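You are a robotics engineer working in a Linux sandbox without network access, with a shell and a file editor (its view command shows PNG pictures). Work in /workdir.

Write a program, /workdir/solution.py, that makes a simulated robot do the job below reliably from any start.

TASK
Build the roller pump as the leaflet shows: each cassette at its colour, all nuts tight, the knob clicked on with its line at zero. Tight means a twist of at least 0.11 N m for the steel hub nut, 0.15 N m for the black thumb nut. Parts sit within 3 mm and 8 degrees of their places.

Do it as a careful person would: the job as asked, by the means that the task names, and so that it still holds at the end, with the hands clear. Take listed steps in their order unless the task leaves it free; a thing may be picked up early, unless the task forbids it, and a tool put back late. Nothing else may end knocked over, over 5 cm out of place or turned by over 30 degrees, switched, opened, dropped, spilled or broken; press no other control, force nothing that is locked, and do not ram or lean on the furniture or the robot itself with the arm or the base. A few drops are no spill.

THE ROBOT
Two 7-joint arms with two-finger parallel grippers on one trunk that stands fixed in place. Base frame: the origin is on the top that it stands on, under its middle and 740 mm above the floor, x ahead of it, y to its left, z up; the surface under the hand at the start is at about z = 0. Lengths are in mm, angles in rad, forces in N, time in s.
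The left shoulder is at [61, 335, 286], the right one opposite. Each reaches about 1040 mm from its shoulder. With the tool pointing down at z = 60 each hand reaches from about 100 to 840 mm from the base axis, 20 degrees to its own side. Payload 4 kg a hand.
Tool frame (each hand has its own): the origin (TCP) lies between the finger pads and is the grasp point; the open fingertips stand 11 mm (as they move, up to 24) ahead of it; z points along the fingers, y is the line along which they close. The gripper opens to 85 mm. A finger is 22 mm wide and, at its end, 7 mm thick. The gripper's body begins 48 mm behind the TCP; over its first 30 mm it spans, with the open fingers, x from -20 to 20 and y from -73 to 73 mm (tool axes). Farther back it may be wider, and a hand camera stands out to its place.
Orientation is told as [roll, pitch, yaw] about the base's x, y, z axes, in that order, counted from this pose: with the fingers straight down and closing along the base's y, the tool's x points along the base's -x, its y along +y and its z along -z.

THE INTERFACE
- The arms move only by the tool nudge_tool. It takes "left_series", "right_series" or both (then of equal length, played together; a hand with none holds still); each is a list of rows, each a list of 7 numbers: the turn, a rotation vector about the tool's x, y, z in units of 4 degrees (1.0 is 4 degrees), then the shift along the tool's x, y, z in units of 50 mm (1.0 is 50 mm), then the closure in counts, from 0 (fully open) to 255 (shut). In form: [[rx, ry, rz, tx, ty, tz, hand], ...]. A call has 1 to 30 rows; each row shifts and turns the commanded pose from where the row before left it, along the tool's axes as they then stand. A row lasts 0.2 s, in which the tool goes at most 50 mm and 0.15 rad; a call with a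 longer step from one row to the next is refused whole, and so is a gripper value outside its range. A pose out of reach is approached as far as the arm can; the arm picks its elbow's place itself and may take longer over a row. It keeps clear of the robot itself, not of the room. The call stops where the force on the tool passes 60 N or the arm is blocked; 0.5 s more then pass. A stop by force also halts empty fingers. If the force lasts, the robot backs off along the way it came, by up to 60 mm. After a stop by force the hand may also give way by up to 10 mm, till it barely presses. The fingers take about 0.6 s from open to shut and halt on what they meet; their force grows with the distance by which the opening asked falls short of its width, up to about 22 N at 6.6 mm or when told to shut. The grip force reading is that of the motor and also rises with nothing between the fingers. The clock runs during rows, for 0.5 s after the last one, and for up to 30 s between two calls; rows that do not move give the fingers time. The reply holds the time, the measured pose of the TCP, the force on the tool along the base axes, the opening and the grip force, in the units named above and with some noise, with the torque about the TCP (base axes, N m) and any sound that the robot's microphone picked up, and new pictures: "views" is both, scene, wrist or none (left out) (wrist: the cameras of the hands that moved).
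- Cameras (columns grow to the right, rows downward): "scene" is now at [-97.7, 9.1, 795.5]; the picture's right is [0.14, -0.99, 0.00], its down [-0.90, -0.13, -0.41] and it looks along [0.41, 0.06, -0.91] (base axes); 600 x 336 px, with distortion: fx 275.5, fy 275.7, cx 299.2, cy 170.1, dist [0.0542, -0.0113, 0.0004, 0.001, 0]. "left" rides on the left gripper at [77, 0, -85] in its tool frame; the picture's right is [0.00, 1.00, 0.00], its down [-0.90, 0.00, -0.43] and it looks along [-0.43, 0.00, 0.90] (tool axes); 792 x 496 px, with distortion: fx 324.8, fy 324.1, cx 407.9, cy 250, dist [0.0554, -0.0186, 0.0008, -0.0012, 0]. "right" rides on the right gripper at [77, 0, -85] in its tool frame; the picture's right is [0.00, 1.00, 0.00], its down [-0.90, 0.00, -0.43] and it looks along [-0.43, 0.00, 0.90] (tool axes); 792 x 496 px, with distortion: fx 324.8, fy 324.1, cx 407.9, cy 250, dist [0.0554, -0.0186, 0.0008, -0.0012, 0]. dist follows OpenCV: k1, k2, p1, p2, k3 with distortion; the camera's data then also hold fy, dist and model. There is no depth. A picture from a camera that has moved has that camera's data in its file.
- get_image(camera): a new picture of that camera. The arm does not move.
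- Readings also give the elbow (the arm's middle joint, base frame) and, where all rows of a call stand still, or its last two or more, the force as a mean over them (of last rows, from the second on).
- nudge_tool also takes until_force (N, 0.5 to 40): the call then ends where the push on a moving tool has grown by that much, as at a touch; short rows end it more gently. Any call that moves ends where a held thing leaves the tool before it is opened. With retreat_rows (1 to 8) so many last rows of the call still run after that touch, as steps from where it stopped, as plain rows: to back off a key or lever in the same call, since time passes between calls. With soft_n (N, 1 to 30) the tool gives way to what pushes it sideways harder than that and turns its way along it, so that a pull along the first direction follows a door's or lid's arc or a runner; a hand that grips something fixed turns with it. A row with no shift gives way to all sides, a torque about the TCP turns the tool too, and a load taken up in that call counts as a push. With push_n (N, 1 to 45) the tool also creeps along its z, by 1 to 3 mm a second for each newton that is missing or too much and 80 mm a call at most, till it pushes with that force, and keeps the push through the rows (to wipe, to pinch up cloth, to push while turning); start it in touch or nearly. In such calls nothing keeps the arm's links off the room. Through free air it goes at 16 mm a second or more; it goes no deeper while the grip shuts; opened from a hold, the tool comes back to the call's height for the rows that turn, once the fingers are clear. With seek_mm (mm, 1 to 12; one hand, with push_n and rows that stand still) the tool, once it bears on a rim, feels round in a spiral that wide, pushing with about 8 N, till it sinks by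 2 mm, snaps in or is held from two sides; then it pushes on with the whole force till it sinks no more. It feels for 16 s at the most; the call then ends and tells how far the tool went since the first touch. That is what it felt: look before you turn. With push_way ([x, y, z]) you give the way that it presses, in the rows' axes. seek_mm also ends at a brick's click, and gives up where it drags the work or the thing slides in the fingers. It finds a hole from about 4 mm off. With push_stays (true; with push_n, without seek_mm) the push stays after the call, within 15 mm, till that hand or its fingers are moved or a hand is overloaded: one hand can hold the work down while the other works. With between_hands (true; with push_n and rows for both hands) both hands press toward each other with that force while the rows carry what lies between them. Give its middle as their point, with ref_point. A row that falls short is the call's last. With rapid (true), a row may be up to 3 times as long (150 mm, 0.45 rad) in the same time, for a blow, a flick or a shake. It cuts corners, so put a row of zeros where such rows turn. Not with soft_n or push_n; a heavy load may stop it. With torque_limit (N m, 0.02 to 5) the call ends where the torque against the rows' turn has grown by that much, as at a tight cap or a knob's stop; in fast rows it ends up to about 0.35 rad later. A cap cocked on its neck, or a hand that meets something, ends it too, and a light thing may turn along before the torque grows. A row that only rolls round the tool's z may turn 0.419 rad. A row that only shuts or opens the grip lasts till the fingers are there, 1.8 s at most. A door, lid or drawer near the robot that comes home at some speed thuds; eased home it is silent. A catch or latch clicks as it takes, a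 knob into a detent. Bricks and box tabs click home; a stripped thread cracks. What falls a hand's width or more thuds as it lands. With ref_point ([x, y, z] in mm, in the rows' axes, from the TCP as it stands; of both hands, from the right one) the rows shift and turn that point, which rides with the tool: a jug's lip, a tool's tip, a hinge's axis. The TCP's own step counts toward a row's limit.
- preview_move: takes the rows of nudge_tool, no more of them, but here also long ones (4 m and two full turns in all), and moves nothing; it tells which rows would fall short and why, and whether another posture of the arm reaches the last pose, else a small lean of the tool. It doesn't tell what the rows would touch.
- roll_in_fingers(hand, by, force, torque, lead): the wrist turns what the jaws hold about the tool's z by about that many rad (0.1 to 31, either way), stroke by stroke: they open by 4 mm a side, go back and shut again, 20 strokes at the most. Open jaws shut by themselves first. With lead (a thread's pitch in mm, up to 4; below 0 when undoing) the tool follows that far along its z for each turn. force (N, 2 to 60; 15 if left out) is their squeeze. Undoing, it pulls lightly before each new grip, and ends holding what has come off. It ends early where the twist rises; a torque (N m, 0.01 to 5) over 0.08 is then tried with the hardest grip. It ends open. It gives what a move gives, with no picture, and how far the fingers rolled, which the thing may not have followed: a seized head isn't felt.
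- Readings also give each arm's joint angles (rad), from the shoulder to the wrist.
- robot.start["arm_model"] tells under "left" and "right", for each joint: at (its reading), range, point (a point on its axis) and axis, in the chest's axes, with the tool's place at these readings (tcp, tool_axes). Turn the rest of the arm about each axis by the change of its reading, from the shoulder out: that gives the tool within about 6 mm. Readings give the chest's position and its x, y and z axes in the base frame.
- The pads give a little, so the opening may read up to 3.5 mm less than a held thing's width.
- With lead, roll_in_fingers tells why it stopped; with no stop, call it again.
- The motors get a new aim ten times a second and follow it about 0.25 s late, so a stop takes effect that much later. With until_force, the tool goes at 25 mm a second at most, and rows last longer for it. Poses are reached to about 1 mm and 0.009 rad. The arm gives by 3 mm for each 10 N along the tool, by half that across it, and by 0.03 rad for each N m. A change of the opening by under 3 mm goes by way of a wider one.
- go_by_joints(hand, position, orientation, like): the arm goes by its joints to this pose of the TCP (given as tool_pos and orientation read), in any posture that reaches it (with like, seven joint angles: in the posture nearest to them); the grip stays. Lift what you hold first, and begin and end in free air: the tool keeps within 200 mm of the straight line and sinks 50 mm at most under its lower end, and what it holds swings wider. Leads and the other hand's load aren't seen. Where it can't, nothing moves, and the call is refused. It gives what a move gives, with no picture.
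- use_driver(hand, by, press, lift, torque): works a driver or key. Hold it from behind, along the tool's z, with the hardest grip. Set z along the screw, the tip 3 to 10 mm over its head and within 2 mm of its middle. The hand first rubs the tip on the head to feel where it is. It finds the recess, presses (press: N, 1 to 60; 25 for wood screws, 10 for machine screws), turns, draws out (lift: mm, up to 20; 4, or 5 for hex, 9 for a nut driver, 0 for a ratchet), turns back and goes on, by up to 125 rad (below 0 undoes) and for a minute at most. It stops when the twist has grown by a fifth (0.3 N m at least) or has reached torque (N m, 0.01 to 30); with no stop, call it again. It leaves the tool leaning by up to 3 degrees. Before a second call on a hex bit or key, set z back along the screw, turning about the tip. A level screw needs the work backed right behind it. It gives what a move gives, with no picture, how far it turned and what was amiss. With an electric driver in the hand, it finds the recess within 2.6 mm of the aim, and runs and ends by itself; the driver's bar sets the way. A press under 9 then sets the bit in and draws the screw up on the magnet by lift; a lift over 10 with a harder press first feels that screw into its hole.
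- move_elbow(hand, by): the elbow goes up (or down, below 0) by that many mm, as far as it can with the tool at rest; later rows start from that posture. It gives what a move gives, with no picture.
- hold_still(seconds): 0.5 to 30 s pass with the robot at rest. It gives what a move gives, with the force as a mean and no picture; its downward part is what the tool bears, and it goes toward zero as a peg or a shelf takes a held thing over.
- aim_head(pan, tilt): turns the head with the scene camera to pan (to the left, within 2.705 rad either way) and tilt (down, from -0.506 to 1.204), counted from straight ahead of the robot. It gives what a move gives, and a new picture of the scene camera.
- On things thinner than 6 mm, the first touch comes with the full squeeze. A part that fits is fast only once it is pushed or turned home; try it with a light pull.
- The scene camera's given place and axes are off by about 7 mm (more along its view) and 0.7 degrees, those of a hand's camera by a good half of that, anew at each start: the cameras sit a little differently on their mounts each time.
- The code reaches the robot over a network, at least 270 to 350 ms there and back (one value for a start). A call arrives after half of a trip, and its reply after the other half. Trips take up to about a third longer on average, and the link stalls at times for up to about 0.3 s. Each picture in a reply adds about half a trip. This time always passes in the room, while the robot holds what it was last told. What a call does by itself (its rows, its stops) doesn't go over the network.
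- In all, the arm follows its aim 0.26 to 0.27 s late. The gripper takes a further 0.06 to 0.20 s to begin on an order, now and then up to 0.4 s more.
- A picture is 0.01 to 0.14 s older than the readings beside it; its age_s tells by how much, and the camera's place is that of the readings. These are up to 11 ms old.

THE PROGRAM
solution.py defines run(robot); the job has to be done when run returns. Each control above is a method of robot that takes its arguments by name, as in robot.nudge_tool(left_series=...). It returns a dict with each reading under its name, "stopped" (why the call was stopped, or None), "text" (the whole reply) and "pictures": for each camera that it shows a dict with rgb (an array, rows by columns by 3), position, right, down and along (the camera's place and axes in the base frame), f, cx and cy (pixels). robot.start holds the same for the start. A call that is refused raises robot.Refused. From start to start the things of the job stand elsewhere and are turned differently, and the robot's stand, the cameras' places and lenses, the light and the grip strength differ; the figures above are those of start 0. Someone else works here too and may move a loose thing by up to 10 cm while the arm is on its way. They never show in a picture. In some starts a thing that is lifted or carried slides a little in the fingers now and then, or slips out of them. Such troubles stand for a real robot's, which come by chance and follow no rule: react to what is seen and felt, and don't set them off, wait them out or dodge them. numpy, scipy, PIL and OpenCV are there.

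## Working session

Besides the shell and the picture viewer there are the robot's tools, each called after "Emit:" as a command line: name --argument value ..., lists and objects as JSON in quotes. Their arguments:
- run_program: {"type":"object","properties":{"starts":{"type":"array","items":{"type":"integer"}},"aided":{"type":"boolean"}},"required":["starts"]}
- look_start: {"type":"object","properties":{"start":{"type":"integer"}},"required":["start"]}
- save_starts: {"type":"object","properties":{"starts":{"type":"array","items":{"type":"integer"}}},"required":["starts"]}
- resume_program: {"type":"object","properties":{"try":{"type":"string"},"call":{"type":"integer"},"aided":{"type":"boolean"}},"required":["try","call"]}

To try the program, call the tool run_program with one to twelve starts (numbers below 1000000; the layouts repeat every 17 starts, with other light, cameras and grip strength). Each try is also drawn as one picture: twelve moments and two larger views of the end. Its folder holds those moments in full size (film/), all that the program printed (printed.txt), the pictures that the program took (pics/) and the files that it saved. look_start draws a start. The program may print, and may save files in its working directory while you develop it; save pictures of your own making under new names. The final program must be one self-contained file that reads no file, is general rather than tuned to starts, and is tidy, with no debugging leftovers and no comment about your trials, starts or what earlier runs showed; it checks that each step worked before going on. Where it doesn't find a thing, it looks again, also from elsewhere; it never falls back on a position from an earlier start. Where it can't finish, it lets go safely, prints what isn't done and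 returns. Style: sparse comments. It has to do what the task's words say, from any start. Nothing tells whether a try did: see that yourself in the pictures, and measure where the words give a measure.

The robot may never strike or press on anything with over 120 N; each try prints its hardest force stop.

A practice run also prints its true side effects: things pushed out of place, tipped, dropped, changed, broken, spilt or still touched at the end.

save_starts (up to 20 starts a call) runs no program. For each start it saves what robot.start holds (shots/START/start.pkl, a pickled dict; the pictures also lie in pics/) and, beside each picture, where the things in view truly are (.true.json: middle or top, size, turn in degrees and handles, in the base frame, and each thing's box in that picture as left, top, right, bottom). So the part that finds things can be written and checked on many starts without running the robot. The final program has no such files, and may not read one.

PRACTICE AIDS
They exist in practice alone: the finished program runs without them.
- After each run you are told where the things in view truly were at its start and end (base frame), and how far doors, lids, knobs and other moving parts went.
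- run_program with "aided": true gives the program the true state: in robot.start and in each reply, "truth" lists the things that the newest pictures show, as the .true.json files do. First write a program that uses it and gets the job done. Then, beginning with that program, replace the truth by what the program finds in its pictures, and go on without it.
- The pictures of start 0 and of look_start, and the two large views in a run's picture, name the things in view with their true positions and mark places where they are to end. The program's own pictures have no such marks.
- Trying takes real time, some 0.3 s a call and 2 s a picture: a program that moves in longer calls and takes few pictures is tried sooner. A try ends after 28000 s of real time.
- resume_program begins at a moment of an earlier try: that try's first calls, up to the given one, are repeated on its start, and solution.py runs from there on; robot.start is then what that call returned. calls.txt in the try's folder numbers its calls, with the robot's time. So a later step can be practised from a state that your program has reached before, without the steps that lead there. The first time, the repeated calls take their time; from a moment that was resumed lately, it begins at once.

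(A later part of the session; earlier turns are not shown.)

```bash
cd /workdir/dev; cat p4*.py p5*.py
```

```text
# ---------------------------------------------------------------- finding things

def fit_level(views, outline, pose, screens=(), spread=3.0, reaches=(5, 3, 2, 1.5), loose=0.001):
    """Shifts and turns a pose until the outline lies on the edges; also gives the share that does.

    Its height and tilt change only as far as loose allows.
    """
    def moved(x):
        return Pose(pose.pos + x[:3], turn(x[3:]) @ pose.axes)

    def unscreened(eye):
        edges = outline(eye)
        return edges[~hidden(pose.out(eye), pose.out(edges[:, :3]), screens)]

    x, share = fit_outline(views, unscreened, lambda x, view: view.eye.inverse() * moved(x), np.zeros(6),
                           [spread, spread, loose, loose / 40, loose / 40, spread / 30], reaches)
    return moved(x), share


class Load:
    """A part between the fingers, and its pose in the tool frame."""

    def __init__(self, part, view):
        self.kind, self.width = part.kind, view.width
        self.pad = np.array([0, 0, tip_reach(view.width) - 7])
        self.pose = self.fit(view, view.tool.inverse() * part.pose, [1.5, 1.5, 0.1, 0.002, 0.05])[0]
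        self.shown, share = self.refit(view, self.pose)
        dbg('held', self.pose.pos, self.shown.pos - self.pose.pos, np.degrees(turn_of(self.shown.axes @ self.pose.axes.T)), share)  #D
        if share > 0.7 and self.apart(self.shown, self.pose) > 2:
            self.pose = self.shown

    def shifted(self, pose, x):
        """After shifts, a swing between the pads and a turn about the part's own axis."""
        swing = turn([0, x[3], 0])
        return Pose(self.pad + x[:3] + swing @ (pose.pos - self.pad), swing @ pose.axes @ about_z(x[4]))

    def fit(self, view, pose, spread, first=None):
        outline = held_roller_outline if self.kind is ROLLER else self.kind.outline
        x, share = fit_outline([view], outline, lambda x, _: view.camera.mount.inverse() * self.shifted(pose, x),
                               np.zeros(5), spread, (5, 3, 2, 1.5, 1.5), first)
        return self.shifted(pose, x), share

    def refit(self, view, pose):
        spread = [0.5, 0.5, 3, 0.1, 0.05]
        best = self.fit(view, pose, spread)
        for first in np.vstack([sign * np.diag([0, 0, 3, 0.1, 0.2])[2:] for sign in (1, -1, 2, -2)]):
            if best[1] < 0.9:
                other = self.fit(view, pose, spread, first)
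                best = other if other[1] > best[1] + 0.08 else best
        return best

    @staticmethod
    def apart(one, two):
        return max(norm(one.pos - two.pos) / 0.75, norm(turn_of(one.axes @ two.axes.T)) / 0.03)

    def follow(self, view):
        """Takes account of a slide in the fingers; gives 'steady', 'slid' or 'unclear'."""
        now, share = self.refit(view, self.shown)
        dbg('in hand', now.pos - self.shown.pos, np.degrees(turn_of(now.axes @ self.shown.axes.T)), share)  #D
        if share < 0.45:
            return 'unclear'
        if self.apart(now, self.shown) < 1:
            return 'steady'
        self.pose, self.shown = now * self.shown.inverse() * self.pose, now
        return 'slid'


def level_grid(middle, half, cell):
    xs, ys = (m + cell * np.arange(-np.ceil(h / cell), np.ceil(h / cell) + 1) for m, h in zip(middle, half))
    return np.stack(np.meshgrid(xs, ys, [0.0], indexing='ij'), -1)[:, :, 0]


class Chart:
    """The table as a grid, and how well each view sees its cells."""
    CELL = 2.5

    def __init__(self, views, screens, middle_y):
        self.views, self.screens = views, screens
        self.grid = level_grid((340, middle_y), (375, 660), self.CELL)
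        coarse = self.grid[::2, ::2] + 10 * UP
        self.weights = []
        for view in views:
            away = np.linalg.norm(coarse - view.eye.pos, axis=-1)
            shown = view.shows(coarse, screens) & (away < 720)
            weight = (shown * np.minimum(1, (380 / away) ** 3)).astype(np.float32)
            self.weights.append(cv2.resize(weight, self.grid.shape[1::-1]))
        self.seen = sum(self.weights, np.zeros(self.grid.shape[:2], np.float32))

    def tints(self, z):
        for view, weight in zip(self.views, self.weights):
            if weight.any():
                yield view.sample(view.project(self.grid + z * UP), view.tint), weight

    def spots(self, kind):
        """The places that have most of a part's colour, the best first."""
        like = 0 * self.seen
        for tint, weight in self.tints(kind.face_z + kind.rest):
            like += weight * likeness(tint, kind.colour, kind.spread) / (self.seen + 0.03)
        radius, score = kind.face_radius, 0 * self.seen
        half = 1.5 * radius + 9 + kind.face_length
        for yaw in np.arange(0, np.pi, 0.15) if kind.face_length else [0]:
            x, y, _ = np.moveaxis(level_grid((0, 0), (half, half), self.CELL) @ about_z(yaw), -1, 0)
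            away = np.hypot(np.maximum(np.abs(x) - kind.face_length, 0), y)
            face, around = away <= radius, (away > radius + 3) & (away <= 1.5 * radius + 9)
            score = np.maximum(score, cv2.filter2D(like, -1, face / face.sum() - 0.8 * around / around.sum()))
        while score.max() > 0.08:
            spot = self.grid[np.unravel_index(score.argmax(), score.shape)]
            yield spot
            score[np.linalg.norm(self.grid - spot, axis=-1) < 1.2 * radius + 5] = 0

    def best_views(self, kind, spot):
        worth = [view.shows(spot + kind.top, self.screens).mean() ** 2 / norm(view.eye.pos - spot) for view in self.views]
        return [self.views[i] for i in np.argsort(worth)[::-1][:3] if worth[i] > 0.4 * max(worth)]


def match(views, outline, poses, screens=(), shifts=np.zeros((1, 3))):
    """How well an outline lies on edges at the best of these poses and shifts, and that pose."""
    best = -1.0, None
    for pose in poses:
        total, count = np.zeros(len(shifts)), 8
        for view in views:
            edges = outline(pose.into(view.eye.pos))[::2]
            edges = edges[view.shows(pose.out(edges[:, :3]), screens)]
            if len(edges):
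                uv, normal = edge_pixels(view, view.eye.inverse() * pose, edges)
                middle = pose.out(edges[:, :3].mean(0))
                ridges = view.sample(uv + (view.project(middle + shifts) - view.project(middle))[:, None], view.ridges)
                nx, ny = normal.T
                total += ridges[..., 0] @ (nx * nx - ny * ny) + ridges[..., 1] @ (2 * nx * ny)
                count += len(edges)
        if total.max() / count > best[0]:
            best = total.max() / count, Pose(pose.pos + shifts[total.argmax()], pose.axes)
    return best


def in_the_way(screens, views, spot, reach):
    return [box for box in screens if any(hidden(v.eye.pos, spot + CORNERS * reach, [box]).any() for v in views)]


def pixel_size(views, spot):
    return min(norm(view.eye.pos - spot) for view in views) / views[0].lens[0, 0]


def colour_match(views, shape, pose, screens):
    face = pose.out(shape.face)
    tints = [view.sample(view.project(face), view.tint)[view.shows(face, screens)] for view in views]
    return max((likeness(np.median(t, 0), shape.upright.colour, shape.upright.spread) for t in tints if len(t) > 4), default=0.0)


def locate(views, shape, guess, screens, reach):
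    """A part's pose near a guess, how well its edges match, and how well its colour does."""
    screens, pixel = in_the_way(screens, views, guess.pos, shape.radius + reach), pixel_size(views, guess.pos)
    turns = wrap(np.arange(0, shape.period or 0.01, np.radians(7.5 if pixel > 1 else 5)), shape.period or TAU)
    poses = [Pose(guess.pos, about_z(t) @ guess.axes) for t in turns if shape is shape.upright or abs(t) < 0.3]
    pose = match(views, shape.outline, poses, screens, level_grid((0, 0), (reach, reach), 1.3 * pixel).reshape(-1, 3))[1]
    pose = fit_level(views, shape.outline, pose, screens, reaches=(3, 2, 1.5))[0]
    return pose, match(views, shape.outline, [pose], screens)[0], colour_match(views, shape, pose, screens)


def search(chart, kind, count):
    """Poses of the upright parts of a kind that show at the best spots of their colour."""
    for spot in islice(chart.spots(kind), count):
        guess = Pose(spot + kind.rest * UP)
        views = chart.best_views(kind, guess.pos)
        if views:
            pose, edges, colour = locate(views, kind, guess, chart.screens, 0.6 * kind.face_radius)
            if edges > kind.sure and colour > 0.3:
                yield pose


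def fit_leaning(views, kind, pose, screens):
    """Poses of a sheet that lies on the table, on its rest, or aslant between the two."""
    slants = [kind.landing(0.3, about_z(angle)[0]) for angle in AROUND[::3]]
    for start in [Pose([0, 0, 0]), Pose(kind.rest * UP), *slants]:
        found = fit_level(views, kind.solid, pose * start, screens, 8, (14, 10, 7, 5, 3, 2, 1.5), 6)[0]
        if found.axes[2, 2] > 0.997:
            found = Pose.level(*found.pos[:2], pose.pos[2] + kind.rest * (found.pos[2] - pose.pos[2] > kind.rest / 2), found.yaw)
        yield found


def identify(views, kind, spot, screens, reach):
    """The part, upright or tipped over, that fits best near a spot, and how well its edges match."""
    screens, pixel = in_the_way(screens, views, spot, kind.radius + reach), pixel_size(views, spot)
    shifts = level_grid((0, 0), (reach, reach), 1.3 * pixel).reshape(-1, 3)
    step = np.clip(2.5 * pixel / kind.radius, 0.07, 0.26)
    parts = []
    for lie in kind.lies:
        poses = [Pose.level(*spot, yaw).raised(kind.rest / 2) for yaw in np.arange(0, lie.period or 0.01, step)]
        pose = match(views, lie.solid, poses, screens, shifts)[1].raised(-kind.rest / 2)
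        fits = (fit_leaning(views, kind, pose, screens) if kind.rest
                else fit_level(views, lie.solid, pose, screens, reaches=(3, 2, 1.5))[:1])
        parts += [Part(lie, fit) for fit in fits]
    scores = np.array([match(views, part.kind.solid, [part.pose], screens)[0] for part in parts])
    sizes = [sum(len(part.kind.solid(part.pose.into(view.eye.pos))) for view in views) for part in parts]
    best = np.argmax((scores - min(0.25, 0.6 * scores.max())) * sizes)
    return parts[best], scores[best]


def deck_marks(view, kind):
    """Middles of the patches of a cassette's colour that have the size of the drive's marks."""
    mask = (likeness(view.tint, kind.colour, 1.5 * np.array(kind.spread)) * view.clear > 0.25).astype(np.uint8)
    found = []
    for contour in cv2.findContours(mask, cv2.RETR_EXTERNAL, cv2.CHAIN_APPROX_NONE)[0]:
        middle, sides, _ = cv2.minAreaRect(view.on_level(contour, DECK)[:, :2].astype(np.float32))
        if 3 < min(sides) < 12 and 14 < max(sides) < 27:
            found.append(middle)
    return np.reshape(found, (-1, 2))


def find_drive(views):
    """The drive's rough pose from three or four of its marks in one view, or None."""
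    best = 2.4, None
    for view in views:
        blue, orange = deck_marks(view, BLUE), deck_marks(view, ORANGE)
        for b, o, x in ((b, o, x) for b in blue for o in orange for x, _ in MARKS[::2]):
            pose = Pose.level(*(b + o) / 2, DECK, np.arctan2(o[0] - b[0], b[1] - o[1])) * Pose([-x, 0, 0])
            misses = [np.linalg.norm((blue if m[1] > 0 else orange) - pose.out([*m, 0])[:2], axis=1).min() for m in MARKS]
            score = np.exp(-(np.array(misses) / 7) ** 2).sum()
            best = max(best, (score, pose), key=lambda option: option[0])
    return best[1]


def find_leaflet(chart):
    """The leaflet's pose from the patch of table that its foot takes, or None."""
    free = 0 * chart.seen
    for tint, weight in chart.tints(0):
        table = likeness(tint, 0, [0.5, 0.04, 0.04]).astype(np.float32)
        free = np.maximum(free, cv2.blur(table, (3, 3)) * (weight > 0.1))
    free = ((free - 0.45) * (chart.seen > 0.1)).astype(np.float32)[::2, ::2]
    cells = level_grid((0, 0), (270, 270), 2 * chart.CELL)
    best = 0.3, None
    for yaw in np.radians(np.arange(-60, 61, 1.5)):
        x, y, _ = np.moveaxis(np.abs(cells @ about_z(yaw) - [30, 0, 0]), -1, 0)
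        ahead = (cells @ about_z(yaw))[..., 0] < 30
        inside, around = (x < 30) & (y < 210), (x < np.where(ahead, 55, 30)) & (y < 250)
        ends = around & (y >= 210)
        front = around & ~inside & ~ends
        kernel = 0.6 * front / front.sum() + 0.4 * ends / ends.sum() - inside / inside.sum()
        score = cv2.filter2D(free, -1, kernel.astype(np.float32), borderType=cv2.BORDER_CONSTANT)
        i, j = np.unravel_index(score.argmax(), score.shape)
        best = max(best, (score[i, j], Pose(chart.grid[2 * i, 2 * j], about_z(yaw))), key=lambda option: option[0])
    dbg('leaflet score', best[0])  #D
    return best[1]


# ---------------------------------------------------------------- planning

HOVER = 105.0
SPREAD = 13.0
RELEASE = 6.0
LEANS = np.radians([0, 12, -12, 24, -24, 36, -36, 48, -48])


class Grasp:
    """A way for a hand to take a part; tool is given in the part's frame."""

    def __init__(self, worth, arm, part, width, tool, landing=None):
        self.worth, self.arm, self.part, self.width, self.tool, self.landing = worth, arm, part, width, tool, landing

    @property
    def goal(self):
        return self.part.pose * self.tool


def best_first(grasps):
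    return sorted(grasps, key=lambda grasp: -grasp.worth)


class Bench:
    """What is where, and which poses and ways are free."""

    def __init__(self, arms):
        self.arms = arms
        self.steps = leaflet_steps()
        self.seats = sum(self.steps, [])
        self.loose, self.failed = [], []
        self.drive = self.leaflet = self.rest = None
        self.rotor_turn = 0.0

    def other(self, arm):
        return self.arms[arm is self.arms[0]]

    def place_of(self, seat):
        turned = self.rotor_turn if seat.kind in (ROTOR, ROLLER, PLATE) else 0.0
        return self.drive * Pose.level(0, 0, 0, turned) * seat.pose

    def open_seats(self, kind):
        return [seat for seat in self.seats if seat.kind is kind and not seat.filled]

    def mounted(self):
        return [Part(seat.kind, self.place_of(seat)) for seat in self.seats if seat.filled]

    # What is where

    def missing(self):
        """The kinds of which a part is neither on the drive nor known to lie somewhere."""
        return [kind for kind in KINDS if len(self.open_seats(kind)) > sum(p.kind.upright is kind for p in self.loose)]

    def vacant(self, spot):
        points = np.vstack([*(part.points for part in self.loose), *(self.place_of(seat).pos for seat in self.seats)])
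        return np.linalg.norm(points[:, :2] - spot[:2], axis=1).min() > 6

    def add(self, part):
        self.loose.append(part)
        if part.kind is GUARD and abs(part.pose.pos[2] - GUARD.rest) < 0.1:
            if not self.rest or norm(part.pose.pos - self.rest.pos) > 35:
                self.rest = part.pose.raised(-GUARD.rest)

    def chart(self, views):
        return Chart(views, self.screens(), self.drive.pos[1])

    def take_stock(self, views):
        """Adds the upright parts that the views show."""
        chart = self.chart(views)
        for kind in self.missing():
            for pose in search(chart, kind, 14):
                if self.vacant(pose.pos):
                    self.add(Part(kind, pose))
                if kind not in self.missing():
                    break

    def ledges(self):
        """Spots all over the deck and over the broad faces of what is mounted."""
        bodies = [(part.pose, part.kind.body) for part in self.mounted() if part.kind.radius > 20]
        for pose, body in [(self.drive, DRIVE_BODY), *bodies]:
            levels, counts = np.unique(-body[:, 2], return_counts=True)
            for x, y in 26 * np.unique(np.round(0.9 * body[:, :2] / 26), axis=0):
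                yield pose.out([x, y, -levels[counts.argmax()]])

    def suspects(self, views, on_drive=False):
        """Missing parts that the views may show, as (match, part), the likeliest first."""
        chart, found = self.chart(views), []
        for kind in self.missing():
            for spot in self.ledges() if on_drive else islice(filter(self.vacant, chart.spots(kind)), 5):
                near = chart.best_views(kind, spot)
                if near:
                    part, edges = identify(near, kind, spot, chart.screens, 13 if on_drive else 0.5 * kind.face_radius + 5)
                    colour = colour_match(near, part.kind, part.pose, chart.screens)
                    if self.vacant(part.pose.pos):
                        found.append((edges * min(1, 0.5 + 5 * colour), part))
        return sorted(found, key=lambda suspect: -suspect[0])

    def obstacles(self, arm, without=None):
        """Points on everything that this arm must keep off, but for one part."""
        points = [TRUNK_BODY, arm.column, self.other(arm).column, self.other(arm).parked_links]
        fixed = [(self.drive, DRIVE_BODY), (self.rest, REST_BODY),
                 (self.leaflet, LEAFLET_BODY) if self.leaflet else (Pose([0, 0, 0]), UNSEEN_BODY)]
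        points += [pose.out(body) for pose, body in fixed if pose]
        return np.vstack(points + [part.points for part in self.loose + self.mounted() if part is not without])

    def screens(self):
        """Boxes round the big things that can hide a part."""
        boxes = [(Pose([0, 0, 22]), [50, 50, 24]), (Pose([-10, 0, 105]), [92, 26, 20]),
                 (Pose([-35, 0, 370]), [40, 24, 330])]
        boxes += [(Pose.level(*arm.shoulder[:2], 170, yaw), [47, 28, 175])
                  for arm in self.arms for yaw in (0, TAU / 6, TAU / 3)]
        if self.drive:
            boxes.append((self.drive * Pose([-17, 0, -30]), [76, 81, 31]))
        if self.leaflet:
            boxes += [(self.leaflet * Pose([80, 0, 131], turn([0, np.pi / 6, 0])), [6, 213, 158]),
                      (self.leaflet * Pose([98, 0, 10]), [100, 213, 14])]
        return boxes

    def mounted_screens(self):
        boxes = [(part.pose, part.kind.body[np.abs(part.kind.body[:, 1]) <= 28])
                 for part in self.mounted() if part.kind is not GUARD]
        return [(pose * Pose((body.min(0) + body.max(0)) / 2), np.ptp(body, axis=0) / 2) for pose, body in boxes]

    # Where a hand can go

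    def blind(self, arm, part, tool):
        """The share of the part's top that the camera cannot see from this pose."""
        eye = (tool * arm.camera.mount).pos
        return hidden(eye, part.pose.out(part.kind.top), self.screens()).mean()

    def viewpoints(self, part, first):
        """Poses for a near look at a part, each from another side, as (arm, pose)."""
        found = []
        for arm in self.arms:
            points = self.obstacles(arm)
            for yaw, lean, back in product(AROUND[::2], (0, 0.35, -0.35, 0.7), (95, 190)):
                tool = Pose(part.pose.pos, attitude(yaw) @ turn([0, lean, 0])).backed(back + part.kind.height)
                roll = abs(arm.twist(tool) - np.pi)
                if arm.spare_reach(tool) > 10 and roll < 2.4 and clearance(tool, 85, points) > 25:
                    cost = (30 * self.blind(arm, part, tool) + 6 * abs(lean) + back / 25 + 0.7 * roll
                            + 4 * (arm is not first) + 5 * (arm.bends(tool)[0] < 0.03))
                    found.append((cost, arm, tool))
        sides = []
        for _, arm, tool in sorted(found, key=lambda option: option[0]):
            side = (tool * arm.camera.mount).pos - part.pose.pos
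            if all(side @ other < 0.87 * norm(side) for other in sides):
                sides.append(side / norm(side))
                yield arm, tool

    def room(self, arm, tool, width, spread, points):
        """How well the hand fits at a pose and on its way there; below 0 it does not."""
        roll, hover = abs(arm.twist(tool) - np.pi), tool.backed(HOVER)
        margins = [min(map(arm.spare_reach, (tool, hover, hover.lifted(195)))) / 2, (np.pi - 0.5 - roll) * 25]
        points = points[np.linalg.norm(points[:, :2] - tool.pos[:2], axis=1) < 420]
        for back, opening in ((0, width + spread), (0, width), (45, width + spread), (HOVER, width + spread)):
            if min(margins) < 0:
                break
            margins.append(clearance(tool.backed(back), opening, points) - 2)
        return min(*margins, 15) - 0.2 * roll * (min(margins) > 1)

    def feasible(self, part, ways):
        """Those of the ways (worth, width, tool, landing) that a hand has room for, as grasps."""
        grasps = []
        for arm in self.arms:
            points = self.obstacles(arm, part)
            for worth, width, tool, landing in ways:
                goal = part.pose * tool
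                room = self.room(arm, goal, width, SPREAD, points)
                failures = sum(norm(goal.pos - bad.pos) < 8 and norm(goal.axes - bad.axes) < 0.45 for bad in self.failed)
                if room >= 0 and failures < 2:
                    blind = sum(self.blind(arm, part, goal.backed(back)) for back in (20, HOVER))
                    worth += min(room, 10) + 0.1 * room - 4 * blind - 8 * failures - norm(goal.pos - arm.shoulder) / 150
                    grasps.append(Grasp(worth, arm, part, width, tool, landing))
        return best_first(grasps)

    def best_turn(self, arm, seat, width, tool):
        """The room at a seat, and the part's turn there that gives the most."""
        points, place = self.obstacles(arm), self.place_of(seat)
        turns = np.arange(0, TAU - 0.01, seat.kind.period or TAU / 24)
        if not seat.kind.period:
            turns = turns - yaw_and_lean(tool.axes)[0]
        rooms = [self.room(arm, place * Pose.level(0, 0, 0, t) * tool, width, RELEASE, points) for t in turns]
        return max(rooms), turns[np.argmax(rooms)]

    def mountings(self, part):
        """Grasps with which an upright part can also be put on its seat."""
        kind, seat = part.kind, self.open_seats(part.kind)[0]
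        ways = [(-3 * rank, grip.width, grip.tool(turned), None)
                for rank, grip in enumerate(kind.grips[:2 if kind is GUARD else 1]) for turned in grip.turns]
        grasps, rooms = [], {}
        for grasp in self.feasible(part, ways):
            key = grasp.arm, round(yaw_and_lean(grasp.tool.axes)[0] % kind.period, 2) if kind.period else 0
            if key not in rooms:
                rooms[key] = self.best_turn(grasp.arm, seat, grasp.width, grasp.tool)[0]
            if rooms[key] >= 0:
                grasp.worth += min(rooms[key], 6)
                grasps.append(grasp)
        return best_first(grasps)

    def rightings(self, part):
        """Grasps with which a tipped part can be set down turned."""
        lie = part.kind
        return self.feasible(part, [(worth, lie.width, Pose.level(0, 0, 0, yaw) * tool, lie.landing(by, -about_z(yaw)[:, 1]))
                                    for yaw in lie.yaws[::2] for worth, tool, by in lie.righting_grasps])

    def movings(self, part):
        """Any grasps, also with a leaning hand, with which a part can be taken elsewhere."""
        return self.feasible(part, [(-6 * abs(lean) - 3 * bool(rank), grip.width, grip.tool(turned + yaw, lean), None)
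                                    for rank, grip in enumerate(part.kind.grips)
                                    for yaw, turned, lean in product(part.kind.yaws[:12:2], grip.turns, LEANS)])

    def free_places(self, grasp):
        """Poses in which a part held so can be set down, the nearest first."""
        part, landing = grasp.part, grasp.landing or Pose([0, 0, 0])
        tips = (landing * grasp.tool).out([[x, 0, tip_reach(grasp.width)] for x in (-11, 11)])
        landing = landing.raised(max(0.0, 1.3 - tips[:, 2].min()))
        points = self.obstacles(grasp.arm, part)
        low = points[points[:, 2] < 200, :2]
        spots = [np.array([x, y + self.drive.pos[1]]) for x in range(150, 560, 25) for y in range(-500, 501, 25)]
        for spot in sorted(spots, key=lambda s: norm(s - part.pose.pos[:2])):
            if (275 < min(norm(spot - arm.shoulder[:2]) for arm in self.arms) < 600
                    and np.linalg.norm(low - spot, axis=1).min() > part.kind.radius + 45):
                for turned in np.radians([0, 30, -30, 60, -60, 90, -90, 135, -135, 180]):
                    pose = Pose.level(*spot, 0, part.pose.yaw + turned) * landing
                    if self.room(grasp.arm, pose * grasp.tool, grasp.width, SPREAD, points) > 7:
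                        yield pose

    def handy_place(self, grasp):
        """The nearest free place from which the part could be mounted or turned over, or None."""
        part, pose = grasp.part, grasp.part.pose
        for place in islice(self.free_places(grasp), 0, 90, 3):
            part.pose = Pose.level(*place.pos[:2], 0, place.yaw)
            onward = self.mountings(part) if part.kind in KINDS else self.rightings(part)
            part.pose = pose
            if onward and norm(place.pos - pose.pos) + 100 * norm(place.axes - pose.axes) > 20:
                return place
        return None

    def route(self, arm, goal):
        """Stops of a free way to goal, if possible one on which the upper arm never leans back."""
        points, start = self.obstacles(arm), arm.pose
        load = arm.load.kind.radius if arm.load else 0.0
        if clearance(goal, 0, points) < 1:
            raise Trouble(f'no room for the {arm.name} hand')
        need = min(22, *(clearance(pose, arm.width, points, load) - 3 for pose in (start, goal)))
        least_lean = min(0.03, *(arm.bends(pose)[0] - 0.02 for pose in (start, goal)))
        ways = [[goal]] + [[start.lifted(z), goal.lifted(z), goal] for z in (195, 260, 350)]
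        for z, azimuth, radius in product((195, 350), range(-100, 101, 25), (270, 350, 430)):
            via = arm.at(azimuth, radius, z, np.degrees(arm.twist(start) + arm.twist(goal)) / 2)
            ways.append([start.lifted(z), via, goal.lifted(z), goal])
        best = -np.inf, None
        for way in sorted(ways, key=lambda w: sum(norm(a.pos - b.pos) for a, b in zip([start] + w, w))):
            way = [b for a, b in zip([start] + way, way) if norm(a.pos - b.pos) > 1 or b is goal]
            poses = arm.track(way, step=30)
            margin = min(0.0, *(arm.bends(pose)[0] - least_lean for pose in poses))
            for pose in poses:
                if margin <= best[0]:
                    break
                margin = min(margin, clearance(pose, arm.width, points, load) - need, arm.spare_reach(pose) + 6)
            if margin == 0:
                return way
            if margin > best[0]:
                best = margin, way
        if best[0] < min(-1, 4 - need):
            raise Trouble(f'no free way for the {arm.name} hand')
        return best[1]
```

```bash
cd /workdir/dev; cat p6*.py
```

```text
# ---------------------------------------------------------------- the job

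# Places to look from, for the left and the right hand: azimuth, radius and twist.
LOOKOUTS = ([(-10, 420, 30), (-55, 320, 180), (0, 320, 180)],
            [(-10, 400, 30), (-45, 320, 180), (10, 320, 180), (55, 320, 180)])
MORE_LOOKOUTS = ([(-40, 330, 100), (-40, 330, 260), (-72, 320, 130), (20, 320, 200)],
                 [(40, 330, 260), (40, 330, 100), (72, 320, 230), (-30, 330, 260), (-80, 320, 180)])
TRIES = 8


class Job:
    def __init__(self, robot):
        self.robot = robot
        self.arms = [Arm(robot, 'left'), Arm(robot, 'right')]
        self.bench = Bench(self.arms)
        self.last_arm = self.arms[0]
        self.begun = None
        self.search_due = self.drive_lost = False

    def build(self):
        self.persist(self.survey)
        checkpoint(self, 'surveyed')  #D
        for step in self.bench.steps:
            while not all(seat.filled for seat in step):
                self.persist(self.mount, step)
                checkpoint(self, 'seat %d' % (sum(s.filled for s in self.bench.seats) - 1))  #D

    def persist(self, action, *arguments):
        for _ in range(TRIES):
            try:
                return action(*arguments)
            except (Trouble, self.robot.Refused) as trouble:
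                print(f'Trying again: {trouble}')
                report(self)  #D
                self.search_due = True
                self.get_clear(self.last_arm)
        raise Stuck('too many tries')

    def get_clear(self, arm):
        """Lifts a hand clear of the work, with its load if it still has it."""
        arm.play(arm.still(2))
        if arm.width < 5:
            arm.load = None
        if not arm.load:
            arm.jaws(arm.width + RELEASE)
        if arm.pose.pos[2] < 190:
            out = arm.pose.raised(60) if arm.load else arm.pose.backed(60)
            arm.play(arm.rows(arm.track([out, out.lifted(150)], 20)))

    def withdraw(self):
        """Sets down what a hand still holds, and takes both hands out of the way."""
        for arm in self.last_arm, self.bench.other(self.last_arm):
            for action in (self.set_down, self.lower_and_open, self.park):
                try:
                    if arm.load or action == self.park:
                        action(arm)
                except (Trouble, self.robot.Refused) as trouble:
                    print(f'While letting go: {trouble}')
                    self.get_clear(arm)

    def lower_and_open(self, arm):
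        arm.feel(arm.pose.raised(-arm.pose.pos[2]), 4, step=10)
        self.release(arm)
        self.get_clear(arm)

    # Moving and looking

    def travel(self, arm, goal):
        self.last_arm = arm
        arm.unwind()
        arm.move(*self.bench.route(arm, goal), step=35 if arm.load else 45)
        arm.lift_elbow()

    def park(self, arm):
        if norm(arm.pose.pos - arm.parking.pos) > 15:
            if not arm.load:
                arm.aim_jaws(85)
            self.travel(arm, arm.parking)

    def go(self, arm, goal):
        self.park(self.bench.other(arm))
        self.travel(arm, goal)

    def can_reach(self, arm, *goals):
        self.park(self.bench.other(arm))
        try:
            return arm.can_follow([*self.bench.route(arm, goals[0].backed(HOVER)), *goals])
        except Trouble:
            return False

    def lookouts(self, table):
        return [(arm, arm.at(azimuth, radius, 315, twist))
                for arm, rows in zip(self.arms, table) for azimuth, radius, twist in rows]

    def look_from(self, places):
        for arm, pose in places:
            try:
                arm.aim_jaws(85)
                self.go(arm, pose)
            except Trouble as trouble:
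                print(f'No look from there: {trouble}')
                self.get_clear(self.last_arm)
                continue
            yield arm.look()

    def look_at(self, part, count):
        return list(islice(self.look_from(islice(self.bench.viewpoints(part, self.last_arm), count + 2)), count))

    def survey(self):
        bench = self.bench
        for arm in self.arms:
            if arm.pose.pos[2] < 315:
                arm.move(arm.pose.lifted(325))
        views = list(self.look_from(self.lookouts(LOOKOUTS)))
        more = self.look_from(self.lookouts(MORE_LOOKOUTS))
        while True:
            bench.leaflet, bench.drive = None, find_drive(views)
            bench.leaflet = bench.drive and find_leaflet(bench.chart(views))
            if bench.leaflet:
                break
            views.append(next(more, None))
            if not views[-1]:
                raise Trouble('the drive or the leaflet is not in sight')
        for arm in self.arms[::-1]:
            views += self.calibrate(arm, [view for view in views if view.camera is arm.camera])
        rough, bench.leaflet = bench.leaflet, None
        bench.leaflet = find_leaflet(bench.chart(views)) or rough
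        bench.take_stock(views)
        while bench.missing() and (view := next(more, None)):
            dbg('still missing', [kind.name for kind in bench.missing()])  #D
            views.append(view)
            bench.take_stock(views)

    def calibrate(self, arm, far_views):
        """Finds the camera's error on its mount from the drive's marks, seen from three sides."""
        bench, views = self.bench, []
        middle = Pose(bench.drive.out([-2, 0, 0]), attitude(0))
        for twist in np.radians([250, 160, 70]):
            axes = attitude(arm.azimuth(middle) - twist)
            self.go(arm, Pose(middle.pos - axes @ [-40, 0, 92], axes))
            views.append(arm.look())

        def pose_in(x, view):
            return (view.tool * camera_mount(x[:6])).inverse() * bench.drive * Pose.level(x[6], x[7], 0, x[8])

        x, spread = np.zeros(9), [6] * 3 + [0.02] * 3 + [5, 5, 0.03]
        for some, reaches in ((views, [24, 16, 14, 8, 4, 2, 2]), (views + far_views, [5, 3, 2, 2])):
            x, share = fit_outline(some, lambda eye: MARK_OUTLINE, pose_in, x, spread, reaches)
            dbg('calibrated', arm.name, x, share)  #D
            if share < 0.5:
                raise Trouble(f'the {arm.name} camera does not show the drive where it was')
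        arm.camera.mount = camera_mount(x[:6])
        bench.drive = bench.drive * Pose.level(x[6], x[7], 0, x[8])
        return views

    def find_drive_again(self):
        for view in self.look_from(self.lookouts(LOOKOUTS) + self.lookouts(MORE_LOOKOUTS)):
            rough = find_drive([view])
            if rough:
                pose, share = fit_level([view], lambda eye: MARK_OUTLINE, rough)
                if share > 0.45:
                    self.bench.drive, self.drive_lost = pose, False
                    return
        raise Trouble('the drive is not in sight')

    def inspect(self, guess):
        """Looks from two sides at a place where a part may lie, and takes note of how it does."""
        bench, kind = self.bench, guess.kind.upright
        views, screens = self.look_at(guess, 2), bench.screens()
        if not views:
            return
        floor = guess.points[:, 2].min()
        spot = np.array([*guess.pose.pos[:2], floor * (floor > DECK / 2)])
        part, edges = identify(views, kind, spot, screens, 5 + kind.face_radius / 2)
        there = edges > 0.3
        if part.kind is kind:
            part.pose, sharp, colour = locate(views, kind, part.pose, screens, 2)
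            there = sharp > 0.85 * kind.sure and colour > 0.1
            dbg('  upright', sharp, colour)  #D
        dbg('inspected', kind.name, kind.lies.index(part.kind), part.pose.pos, np.degrees(part.pose.yaw), edges, there)  #D
        if there and bench.vacant(part.pose.pos):
            bench.add(part)

    def suspects(self):
        """Where missing parts seem to lie, seen from round the hand, from over the drive and from all round."""
        bench, arm, views = self.bench, self.last_arm, []
        below = Pose([*arm.pose.pos[:2], 250], attitude(0))
        near = [Pose(below.pos, attitude(arm.azimuth(below) - twist)) * Pose([20, 0, 0]) for twist in np.radians([180, 270, 90])]
        near = [(arm, pose) for pose in near if arm.spare_reach(pose) > 0 and clearance(pose, 85, bench.obstacles(arm)) > 20]
        wide = sorted(self.lookouts(LOOKOUTS), key=lambda place: place[0] is not arm)
        rounds = [near, wide, self.lookouts(MORE_LOOKOUTS)]
        rounds.insert(1 if norm((below.pos - bench.drive.pos)[:2]) < 160 else 2, None)
        for places in rounds:
            if places is None:
                over = self.look_at(Part(ROTOR, bench.drive.raised(POST_TOP)), 2)
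                yield from (part for match, part in bench.suspects(over, on_drive=True)[:3] if match > 0.25)
                continue
            for view in self.look_from(places):
                views.append(view)
                yield from (part for match, part in bench.suspects(views)[:2] if match > 0.3)
        yield from (part for _, part in bench.suspects(views)[:4])

    def find_missing(self):
        self.search_due, seen = False, []
        for part in self.suspects():
            if part.kind.upright in self.bench.missing() and all(norm(part.pose.pos - spot) > 8 for spot in seen):
                dbg('suspect', part.kind.name, part.pose.pos)  #D
                seen.append(part.pose.pos)
                self.inspect(part)
                if not self.bench.missing():
                    break

    # Taking and setting down

    def sight(self, arm, part, close):
        """Corrects the pose of a loose part by a new picture."""
        view, screens, kind = arm.look(), self.bench.screens(), part.kind
        if self.bench.blind(arm, part, view.tool) > 0.5:
            return
        if close:
            pose, share = fit_level([view], kind.outline, part.pose, screens)
            there = share > (0.5 if kind in KINDS else 0.3)
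            dbg('close', pose.pos - part.pose.pos, np.degrees(pose.yaw - part.pose.yaw), share)  #D
        else:
            pose, edges, colour = locate([view], kind, part.pose, screens, 6)
            there = edges > 0.85 * kind.sure and (colour > 0.1 or kind not in KINDS)
            dbg('sight', pose.pos - part.pose.pos, np.degrees(pose.yaw - part.pose.yaw), edges, colour)  #D
        if not there:
            self.bench.loose.remove(part)
            raise Trouble(f'the {kind.name} is not where it was')
        change, part.pose = part.pose.inverse() * pose, pose
        if norm(change.pos) > 5 or abs(change.yaw) > 0.2:
            raise Trouble(f'the {kind.name} does not lie as it seemed to')

    def pick(self, grasp):
        arm, part, name = grasp.arm, grasp.part, grasp.part.kind.name
        dbg('pick', name, part.kind.upright.lies.index(part.kind), part.pose.pos, arm.name, grasp.worth, grasp.width, np.degrees(yaw_and_lean(grasp.goal.axes)[1]), np.degrees(arm.twist(grasp.goal)))  #D
        arm.aim_jaws(grasp.width + SPREAD)
        self.go(arm, grasp.goal.backed(HOVER))
        self.sight(arm, part, close=False)
        nearest = grasp.tool.into(part.kind.body)[:, 2].min()
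        arm.move(grasp.goal.backed(tip_reach(grasp.width) - nearest + 9))
        self.sight(arm, part, close=True)
        if arm.feel(grasp.goal, 6, step=5):
            self.bench.failed.append(grasp.goal)
            raise Trouble(f'the fingers met something at the {name}')
        arm.settle(grasp.goal, 0.8, 2)
        arm.jaws(0)
        view = arm.look()
        dbg('shut', arm.width, arm.pose.into(grasp.goal.pos), arm.force)  #D
        if abs(arm.width - grasp.width) > 3.5:
            arm.jaws(grasp.width + SPREAD)
            self.bench.failed.append(grasp.goal)
            raise Trouble(f'the {name} was not gripped')
        arm.load = Load(part, view)
        self.bench.loose.remove(part)
        lifted = arm.pose.raised(12 if arm.pose.axes[2, 2] < -0.6 else 50)
        arm.move(lifted, lifted.backed(HOVER - 12), step=25)

    def set_down(self, arm, place=None):
        """Puts the load at a place, or at the nearest free one, and takes note of how it lies then."""
        load = arm.load
        if not place:
            held = Grasp(0, arm, Part(load.kind, arm.pose * load.pose), load.width, load.pose.inverse())
            place = self.bench.handy_place(held) or next(self.bench.free_places(held), None)
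            if not place:
                raise Trouble(f'no free place for the {load.kind.name}')
        self.go(arm, (place * load.pose.inverse()).raised(90))
        arm.move((place * load.pose.inverse()).raised(25))
        sure = load.kind in KINDS and load.follow(arm.look()) != 'unclear'
        goal = place * load.pose.inverse()
        arm.move(goal.raised(10))
        arm.feel(goal.raised(-6), 3, step=2)
        dbg('set down', place.pos, arm.pose.pos - goal.pos, arm.force)  #D
        part = Part(load.kind, Pose.level(*(arm.pose * load.pose).out(load.kind.middle)[:2], 0, place.yaw))
        part.pose = part.pose * Pose(-load.kind.middle * [1, 1, 0])
        sure = sure and abs(arm.pose.pos[2] - goal.pos[2]) < 3
        arm.jaws(load.width + SPREAD)
        arm.load = None
        arm.move(arm.pose.backed(45), arm.pose.backed(45).raised(60), step=25)
        if sure:
            self.bench.add(part)
        else:
            self.search_due = True
            self.inspect(part)

    def bring_out(self, part):
        """Turns a tipped part over, or takes an awkward one to where it is handier; tells whether it could."""
        bench = self.bench
        rightings = [] if part.kind in KINDS else bench.rightings(part)[:10]
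        for grasp in chain(rightings, islice(bench.movings(part), 15)):
            for place in islice(bench.free_places(grasp), 0, 12, 3) if grasp.landing else [bench.handy_place(grasp)]:
                goals = place and [grasp.goal, grasp.goal.raised(90), (place * grasp.tool).raised(90), place * grasp.tool]
                if place and self.can_reach(grasp.arm, *goals):
                    self.pick(grasp)
                    self.set_down(grasp.arm, place)
                    return True
        return False

    def parts_for(self, kinds):
        bench = self.bench
        for searches in range(3):
            parts = [part for part in bench.loose if part.kind.upright in kinds]
            if parts and not (self.search_due and bench.missing()):
                return parts
            if searches < 2:
                self.find_missing()
        raise Stuck(f'no {kinds[0].name} is to be found')

    def fetch(self, step):
        """Takes a part for one of a step's open seats; gives the hand and the seat."""
        bench, kinds = self.bench, [seat.kind for seat in step if not seat.filled]
        for _ in range(TRIES):
            parts = self.parts_for(kinds)
            for grasp in best_first(grasp for part in parts if part.kind in kinds for grasp in bench.mountings(part)[:3]):
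                if self.can_reach(grasp.arm, grasp.goal):
                    self.pick(grasp)
                    return grasp.arm, bench.open_seats(grasp.part.kind)[0]
            beside = [p for p in bench.loose if p not in parts and norm(p.pose.pos - parts[0].pose.pos) < 100]
            if not any(map(self.bring_out, parts + beside)):
                break
        raise Trouble(f'no hand can take the {kinds[0].name}')

    # Fitting

    def find_seats(self, view):
        """Corrects the poses of the drive and its rotor by a picture."""
        bench = self.bench
        pose, share = fit_level([view], lambda eye: MARK_OUTLINE, bench.drive, bench.mounted_screens(), 1.5)
        dbg('drive', (bench.drive.inverse() * pose).pos, np.degrees(pose.yaw), share)  #D
        if share < 0.3:
            self.drive_lost = True
            raise Trouble('the drive is not where it was')
        bench.drive = pose
        rotor, rollers, plate = bench.steps[:3]
        if rotor[0].filled and not plate[0].filled:
            place = bench.place_of(rotor[0])
            turned, share = fit_outline([view], lambda eye: filled_rotor_outline(eye, [s.filled for s in rollers]),
                                        lambda x, v: v.eye.inverse() * place * Pose.level(x[0], x[1], 0, x[2]),
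                                        np.zeros(3), [0.7, 0.7, 0.05], (4, 3, 2, 1.5))
            dbg('rotor', turned[:2], np.degrees(bench.rotor_turn + turned[2]), share)  #D
            if share > 0.4:
                bench.rotor_turn += turned[2]

    def seat_pose(self, arm, seat, width, tool):
        """The pose that a part held so is to have on its seat."""
        room, turned = self.bench.best_turn(arm, seat, width, tool)
        if room < -1.5:
            raise Trouble(f'the {seat.kind.name} cannot be fitted as it is held')
        return self.bench.place_of(seat) * Pose.level(0, 0, 0, turned)

    def line_up(self, arm, seat, place):
        """Brings the load to rest just over its post; gives the tool's pose with the load seated."""
        for _ in range(4):
            goal = place * arm.load.pose.inverse()
            arm.move(goal.raised(seat.entry + 12))
            arm.move(goal.raised(seat.entry + 3))
            arm.settle(goal.raised(seat.entry + 3))
            if arm.load.follow(arm.look()) == 'steady':
                return goal
            arm.move(arm.pose.raised(10))
        raise Trouble(f'the {seat.kind.name} does not sit steadily in the fingers')

    def push_home(self, arm, goal):
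        """Lowers the load over its post; tells whether it came down on its seat."""
        if not arm.feel(goal.raised(3), 6, step=3):
            arm.feel(goal.raised(-4), 4, step=1)
        dbg('felt', arm.pose.pos - goal.pos, arm.force)  #D
        for options in ({}, {'seek_mm': 3}):
            if arm.pose.pos[2] - goal.pos[2] < 1.5:
                break
            arm.play(arm.still(2 if options else 8), push_n=9, **options)
            dbg('pushed', options, arm.pose.pos - goal.pos, arm.force)  #D
        miss = arm.pose.pos - goal.pos
        return -3.5 < miss[2] < 1.5 and norm(miss[:2]) < 3

    def start_thread(self, arm, seat, goal):
        """Sets a nut on its post and gives it a quarter turn under a light push."""
        if not arm.feel(goal.raised(seat.entry - 5), 4, step=1.5):
            return False
        dbg('felt', arm.pose.pos - goal.pos, arm.force)  #D
        post, start, arm.load = self.bench.place_of(seat), arm.pose, None
        arm.play(arm.rows([post * Pose.level(0, 0, 0, -0.14 * k) * post.inverse() * start for k in range(1, 13)]), push_n=4)
        dbg('started', arm.pose.pos - goal.pos, arm.force)  #D
        return True

    def release(self, arm):
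        arm.jaws(arm.width + RELEASE + 2 * (arm.width > 18))
        arm.load = None

    def put_on(self, arm, seat):
        load, arm.heard = arm.load, ''
        above = max(seat.entry, POST_TOP - seat.pose.pos[2]) + 28
        self.go(arm, (self.seat_pose(arm, seat, load.width, load.pose.inverse()) * load.pose.inverse()).raised(above))
        self.begun = arm, seat
        for _ in range(3):
            view = arm.look()
            if load.follow(view) == 'unclear':
                raise Trouble(f'the {seat.kind.name} does not show well in the fingers')
            self.find_seats(view)
            goal = self.line_up(arm, seat, self.seat_pose(arm, seat, load.width, load.pose.inverse()))
            if self.start_thread(arm, seat, goal) if seat.torque else self.push_home(arm, goal):
                self.release(arm)
                return
            arm.move(arm.pose.lifted(goal.pos[2] + above), step=15)
        raise Trouble(f'the {seat.kind.name} does not go on')

    def tighten(self, arm, seat, rise):
        """Turns a nut that stands this high over its seat until the twist rises."""
        post = self.bench.place_of(seat).raised(rise)
        arm.settle(Pose(post.pos, about_z(yaw_and_lean(arm.pose.axes)[0])) * seat.kind.grips[0].tool(0), 0.6, 3)
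        for _ in range(ROLLS):
            arm.note(self.robot.roll_in_fingers(hand=arm.name, by=TURNS, force=15, torque=seat.torque, lead=1.0))
            arm.aim_jaws(arm.width)
            dbg('rolled', arm.pose.pos - post.pos, arm.force, arm.width)  #D
            if QUICK: return  #D
            if 'torque asked for' in (arm.reply['stopped'] or ''):
                return
            if arm.reply['stopped']:
                break
        raise Trouble(f'the {seat.kind.name} does not get tight')

    def click_on(self, arm, seat):
        """Presses on the knob with shut fingers unless it has been heard to catch."""
        top = self.bench.place_of(seat).pos + (KNOB.height + tip_reach(0)) * UP
        for force in (8, 14, 20, None):
            if arm.heard.rfind('snap') > arm.heard.rfind('pop'):
                return
            if not force:
                raise Trouble('the knob does not click')
            arm.jaws(0)
            arm.move(Pose(top + 10 * UP, attitude(yaw_and_lean(arm.pose.axes)[0])))
            arm.feel(arm.pose.raised(-20), force, step=1)
            dbg('pressed', arm.pose.pos - top, arm.force, arm.heard)  #D
            arm.move(arm.pose.raised(80))

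    def on_post(self, views, seat, strictness):
        """The pose in which the views show a part on a seat's post, or None."""
        place = self.bench.place_of(seat)
        found = [locate(views, seat.kind, place.raised(rise), [], 1.5) for rise in (0, 3.5, 7)]
        dbg('on post', *[((place.inverse() * p).pos, round(np.degrees((place.inverse() * p).yaw), 1), round(e, 2)) for p, e, _ in found])  #D
        pose, edges, _ = max(found, key=lambda fit: fit[1] - 0.04 * norm((fit[0].pos - place.pos) * [1, 1, 0.1]))
        return pose if edges > strictness * seat.kind.sure and norm((pose.pos - place.pos)[:2]) < 2.5 else None

    def sits_well(self, seat, pose):
        miss = self.bench.place_of(seat).inverse() * pose
        return miss.pos[2] < 3 and abs(wrap(miss.yaw, seat.kind.period or TAU)) < 0.12

    def take_up_again(self, step):
        """After a mishap at a seat: the hand and the seat if the missing part is on a post, and how high."""
        bench, (arm, begun) = self.bench, self.begun
        if begun.kind in bench.missing():
            views = self.look_at(Part(begun.kind, bench.place_of(begun)), 2)
            for seat in bench.open_seats(begun.kind):
                pose = views and self.on_post(views, seat, 0.85)
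                if pose and (seat.torque or self.sits_well(seat, pose)):
                    return arm, seat, pose.pos[2] - bench.place_of(seat).pos[2]
                if pose:
                    bench.add(Part(seat.kind, pose))
                    break
        self.begun = None
        return None

    def mount(self, step):
        """Fills one of a step's open seats."""
        bench = self.bench
        for arm in self.arms:
            if arm.load:
                self.set_down(arm)
        if self.drive_lost:
            self.find_drive_again()
        again = self.begun and self.take_up_again(step)
        if again:
            arm, seat, rise = again
            grip = seat.kind.grips[0]
            goal = self.seat_pose(arm, seat, grip.width, grip.tool(grip.turns[0])).raised(rise) * grip.tool(grip.turns[0])
            arm.aim_jaws(grip.width + SPREAD)
            self.go(arm, goal.raised(90))
            if seat.torque and arm.feel(goal, 6, step=10):
                raise Trouble(f'the fingers met something at the {seat.kind.name}')
        else:
            arm, seat = self.fetch(step)
            self.put_on(arm, seat)
            rise = seat.entry - 0.5
        if seat.torque:
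            self.tighten(arm, seat, rise)
        if seat.torque or not again:
            arm.move(arm.pose.raised(90))
        if seat.kind is KNOB:
            self.click_on(arm, seat)
        views = [arm.look()]
        if QUICK and seat.torque: self.on_post(views, seat, 0.6); seat.filled, self.begun = True, None; return  #D
        pose = self.on_post(views, seat, 0.6)
        if not (pose and self.sits_well(seat, pose)):
            raise Trouble(f'the {seat.kind.name} does not sit well')
        seat.filled, self.begun = True, None
```

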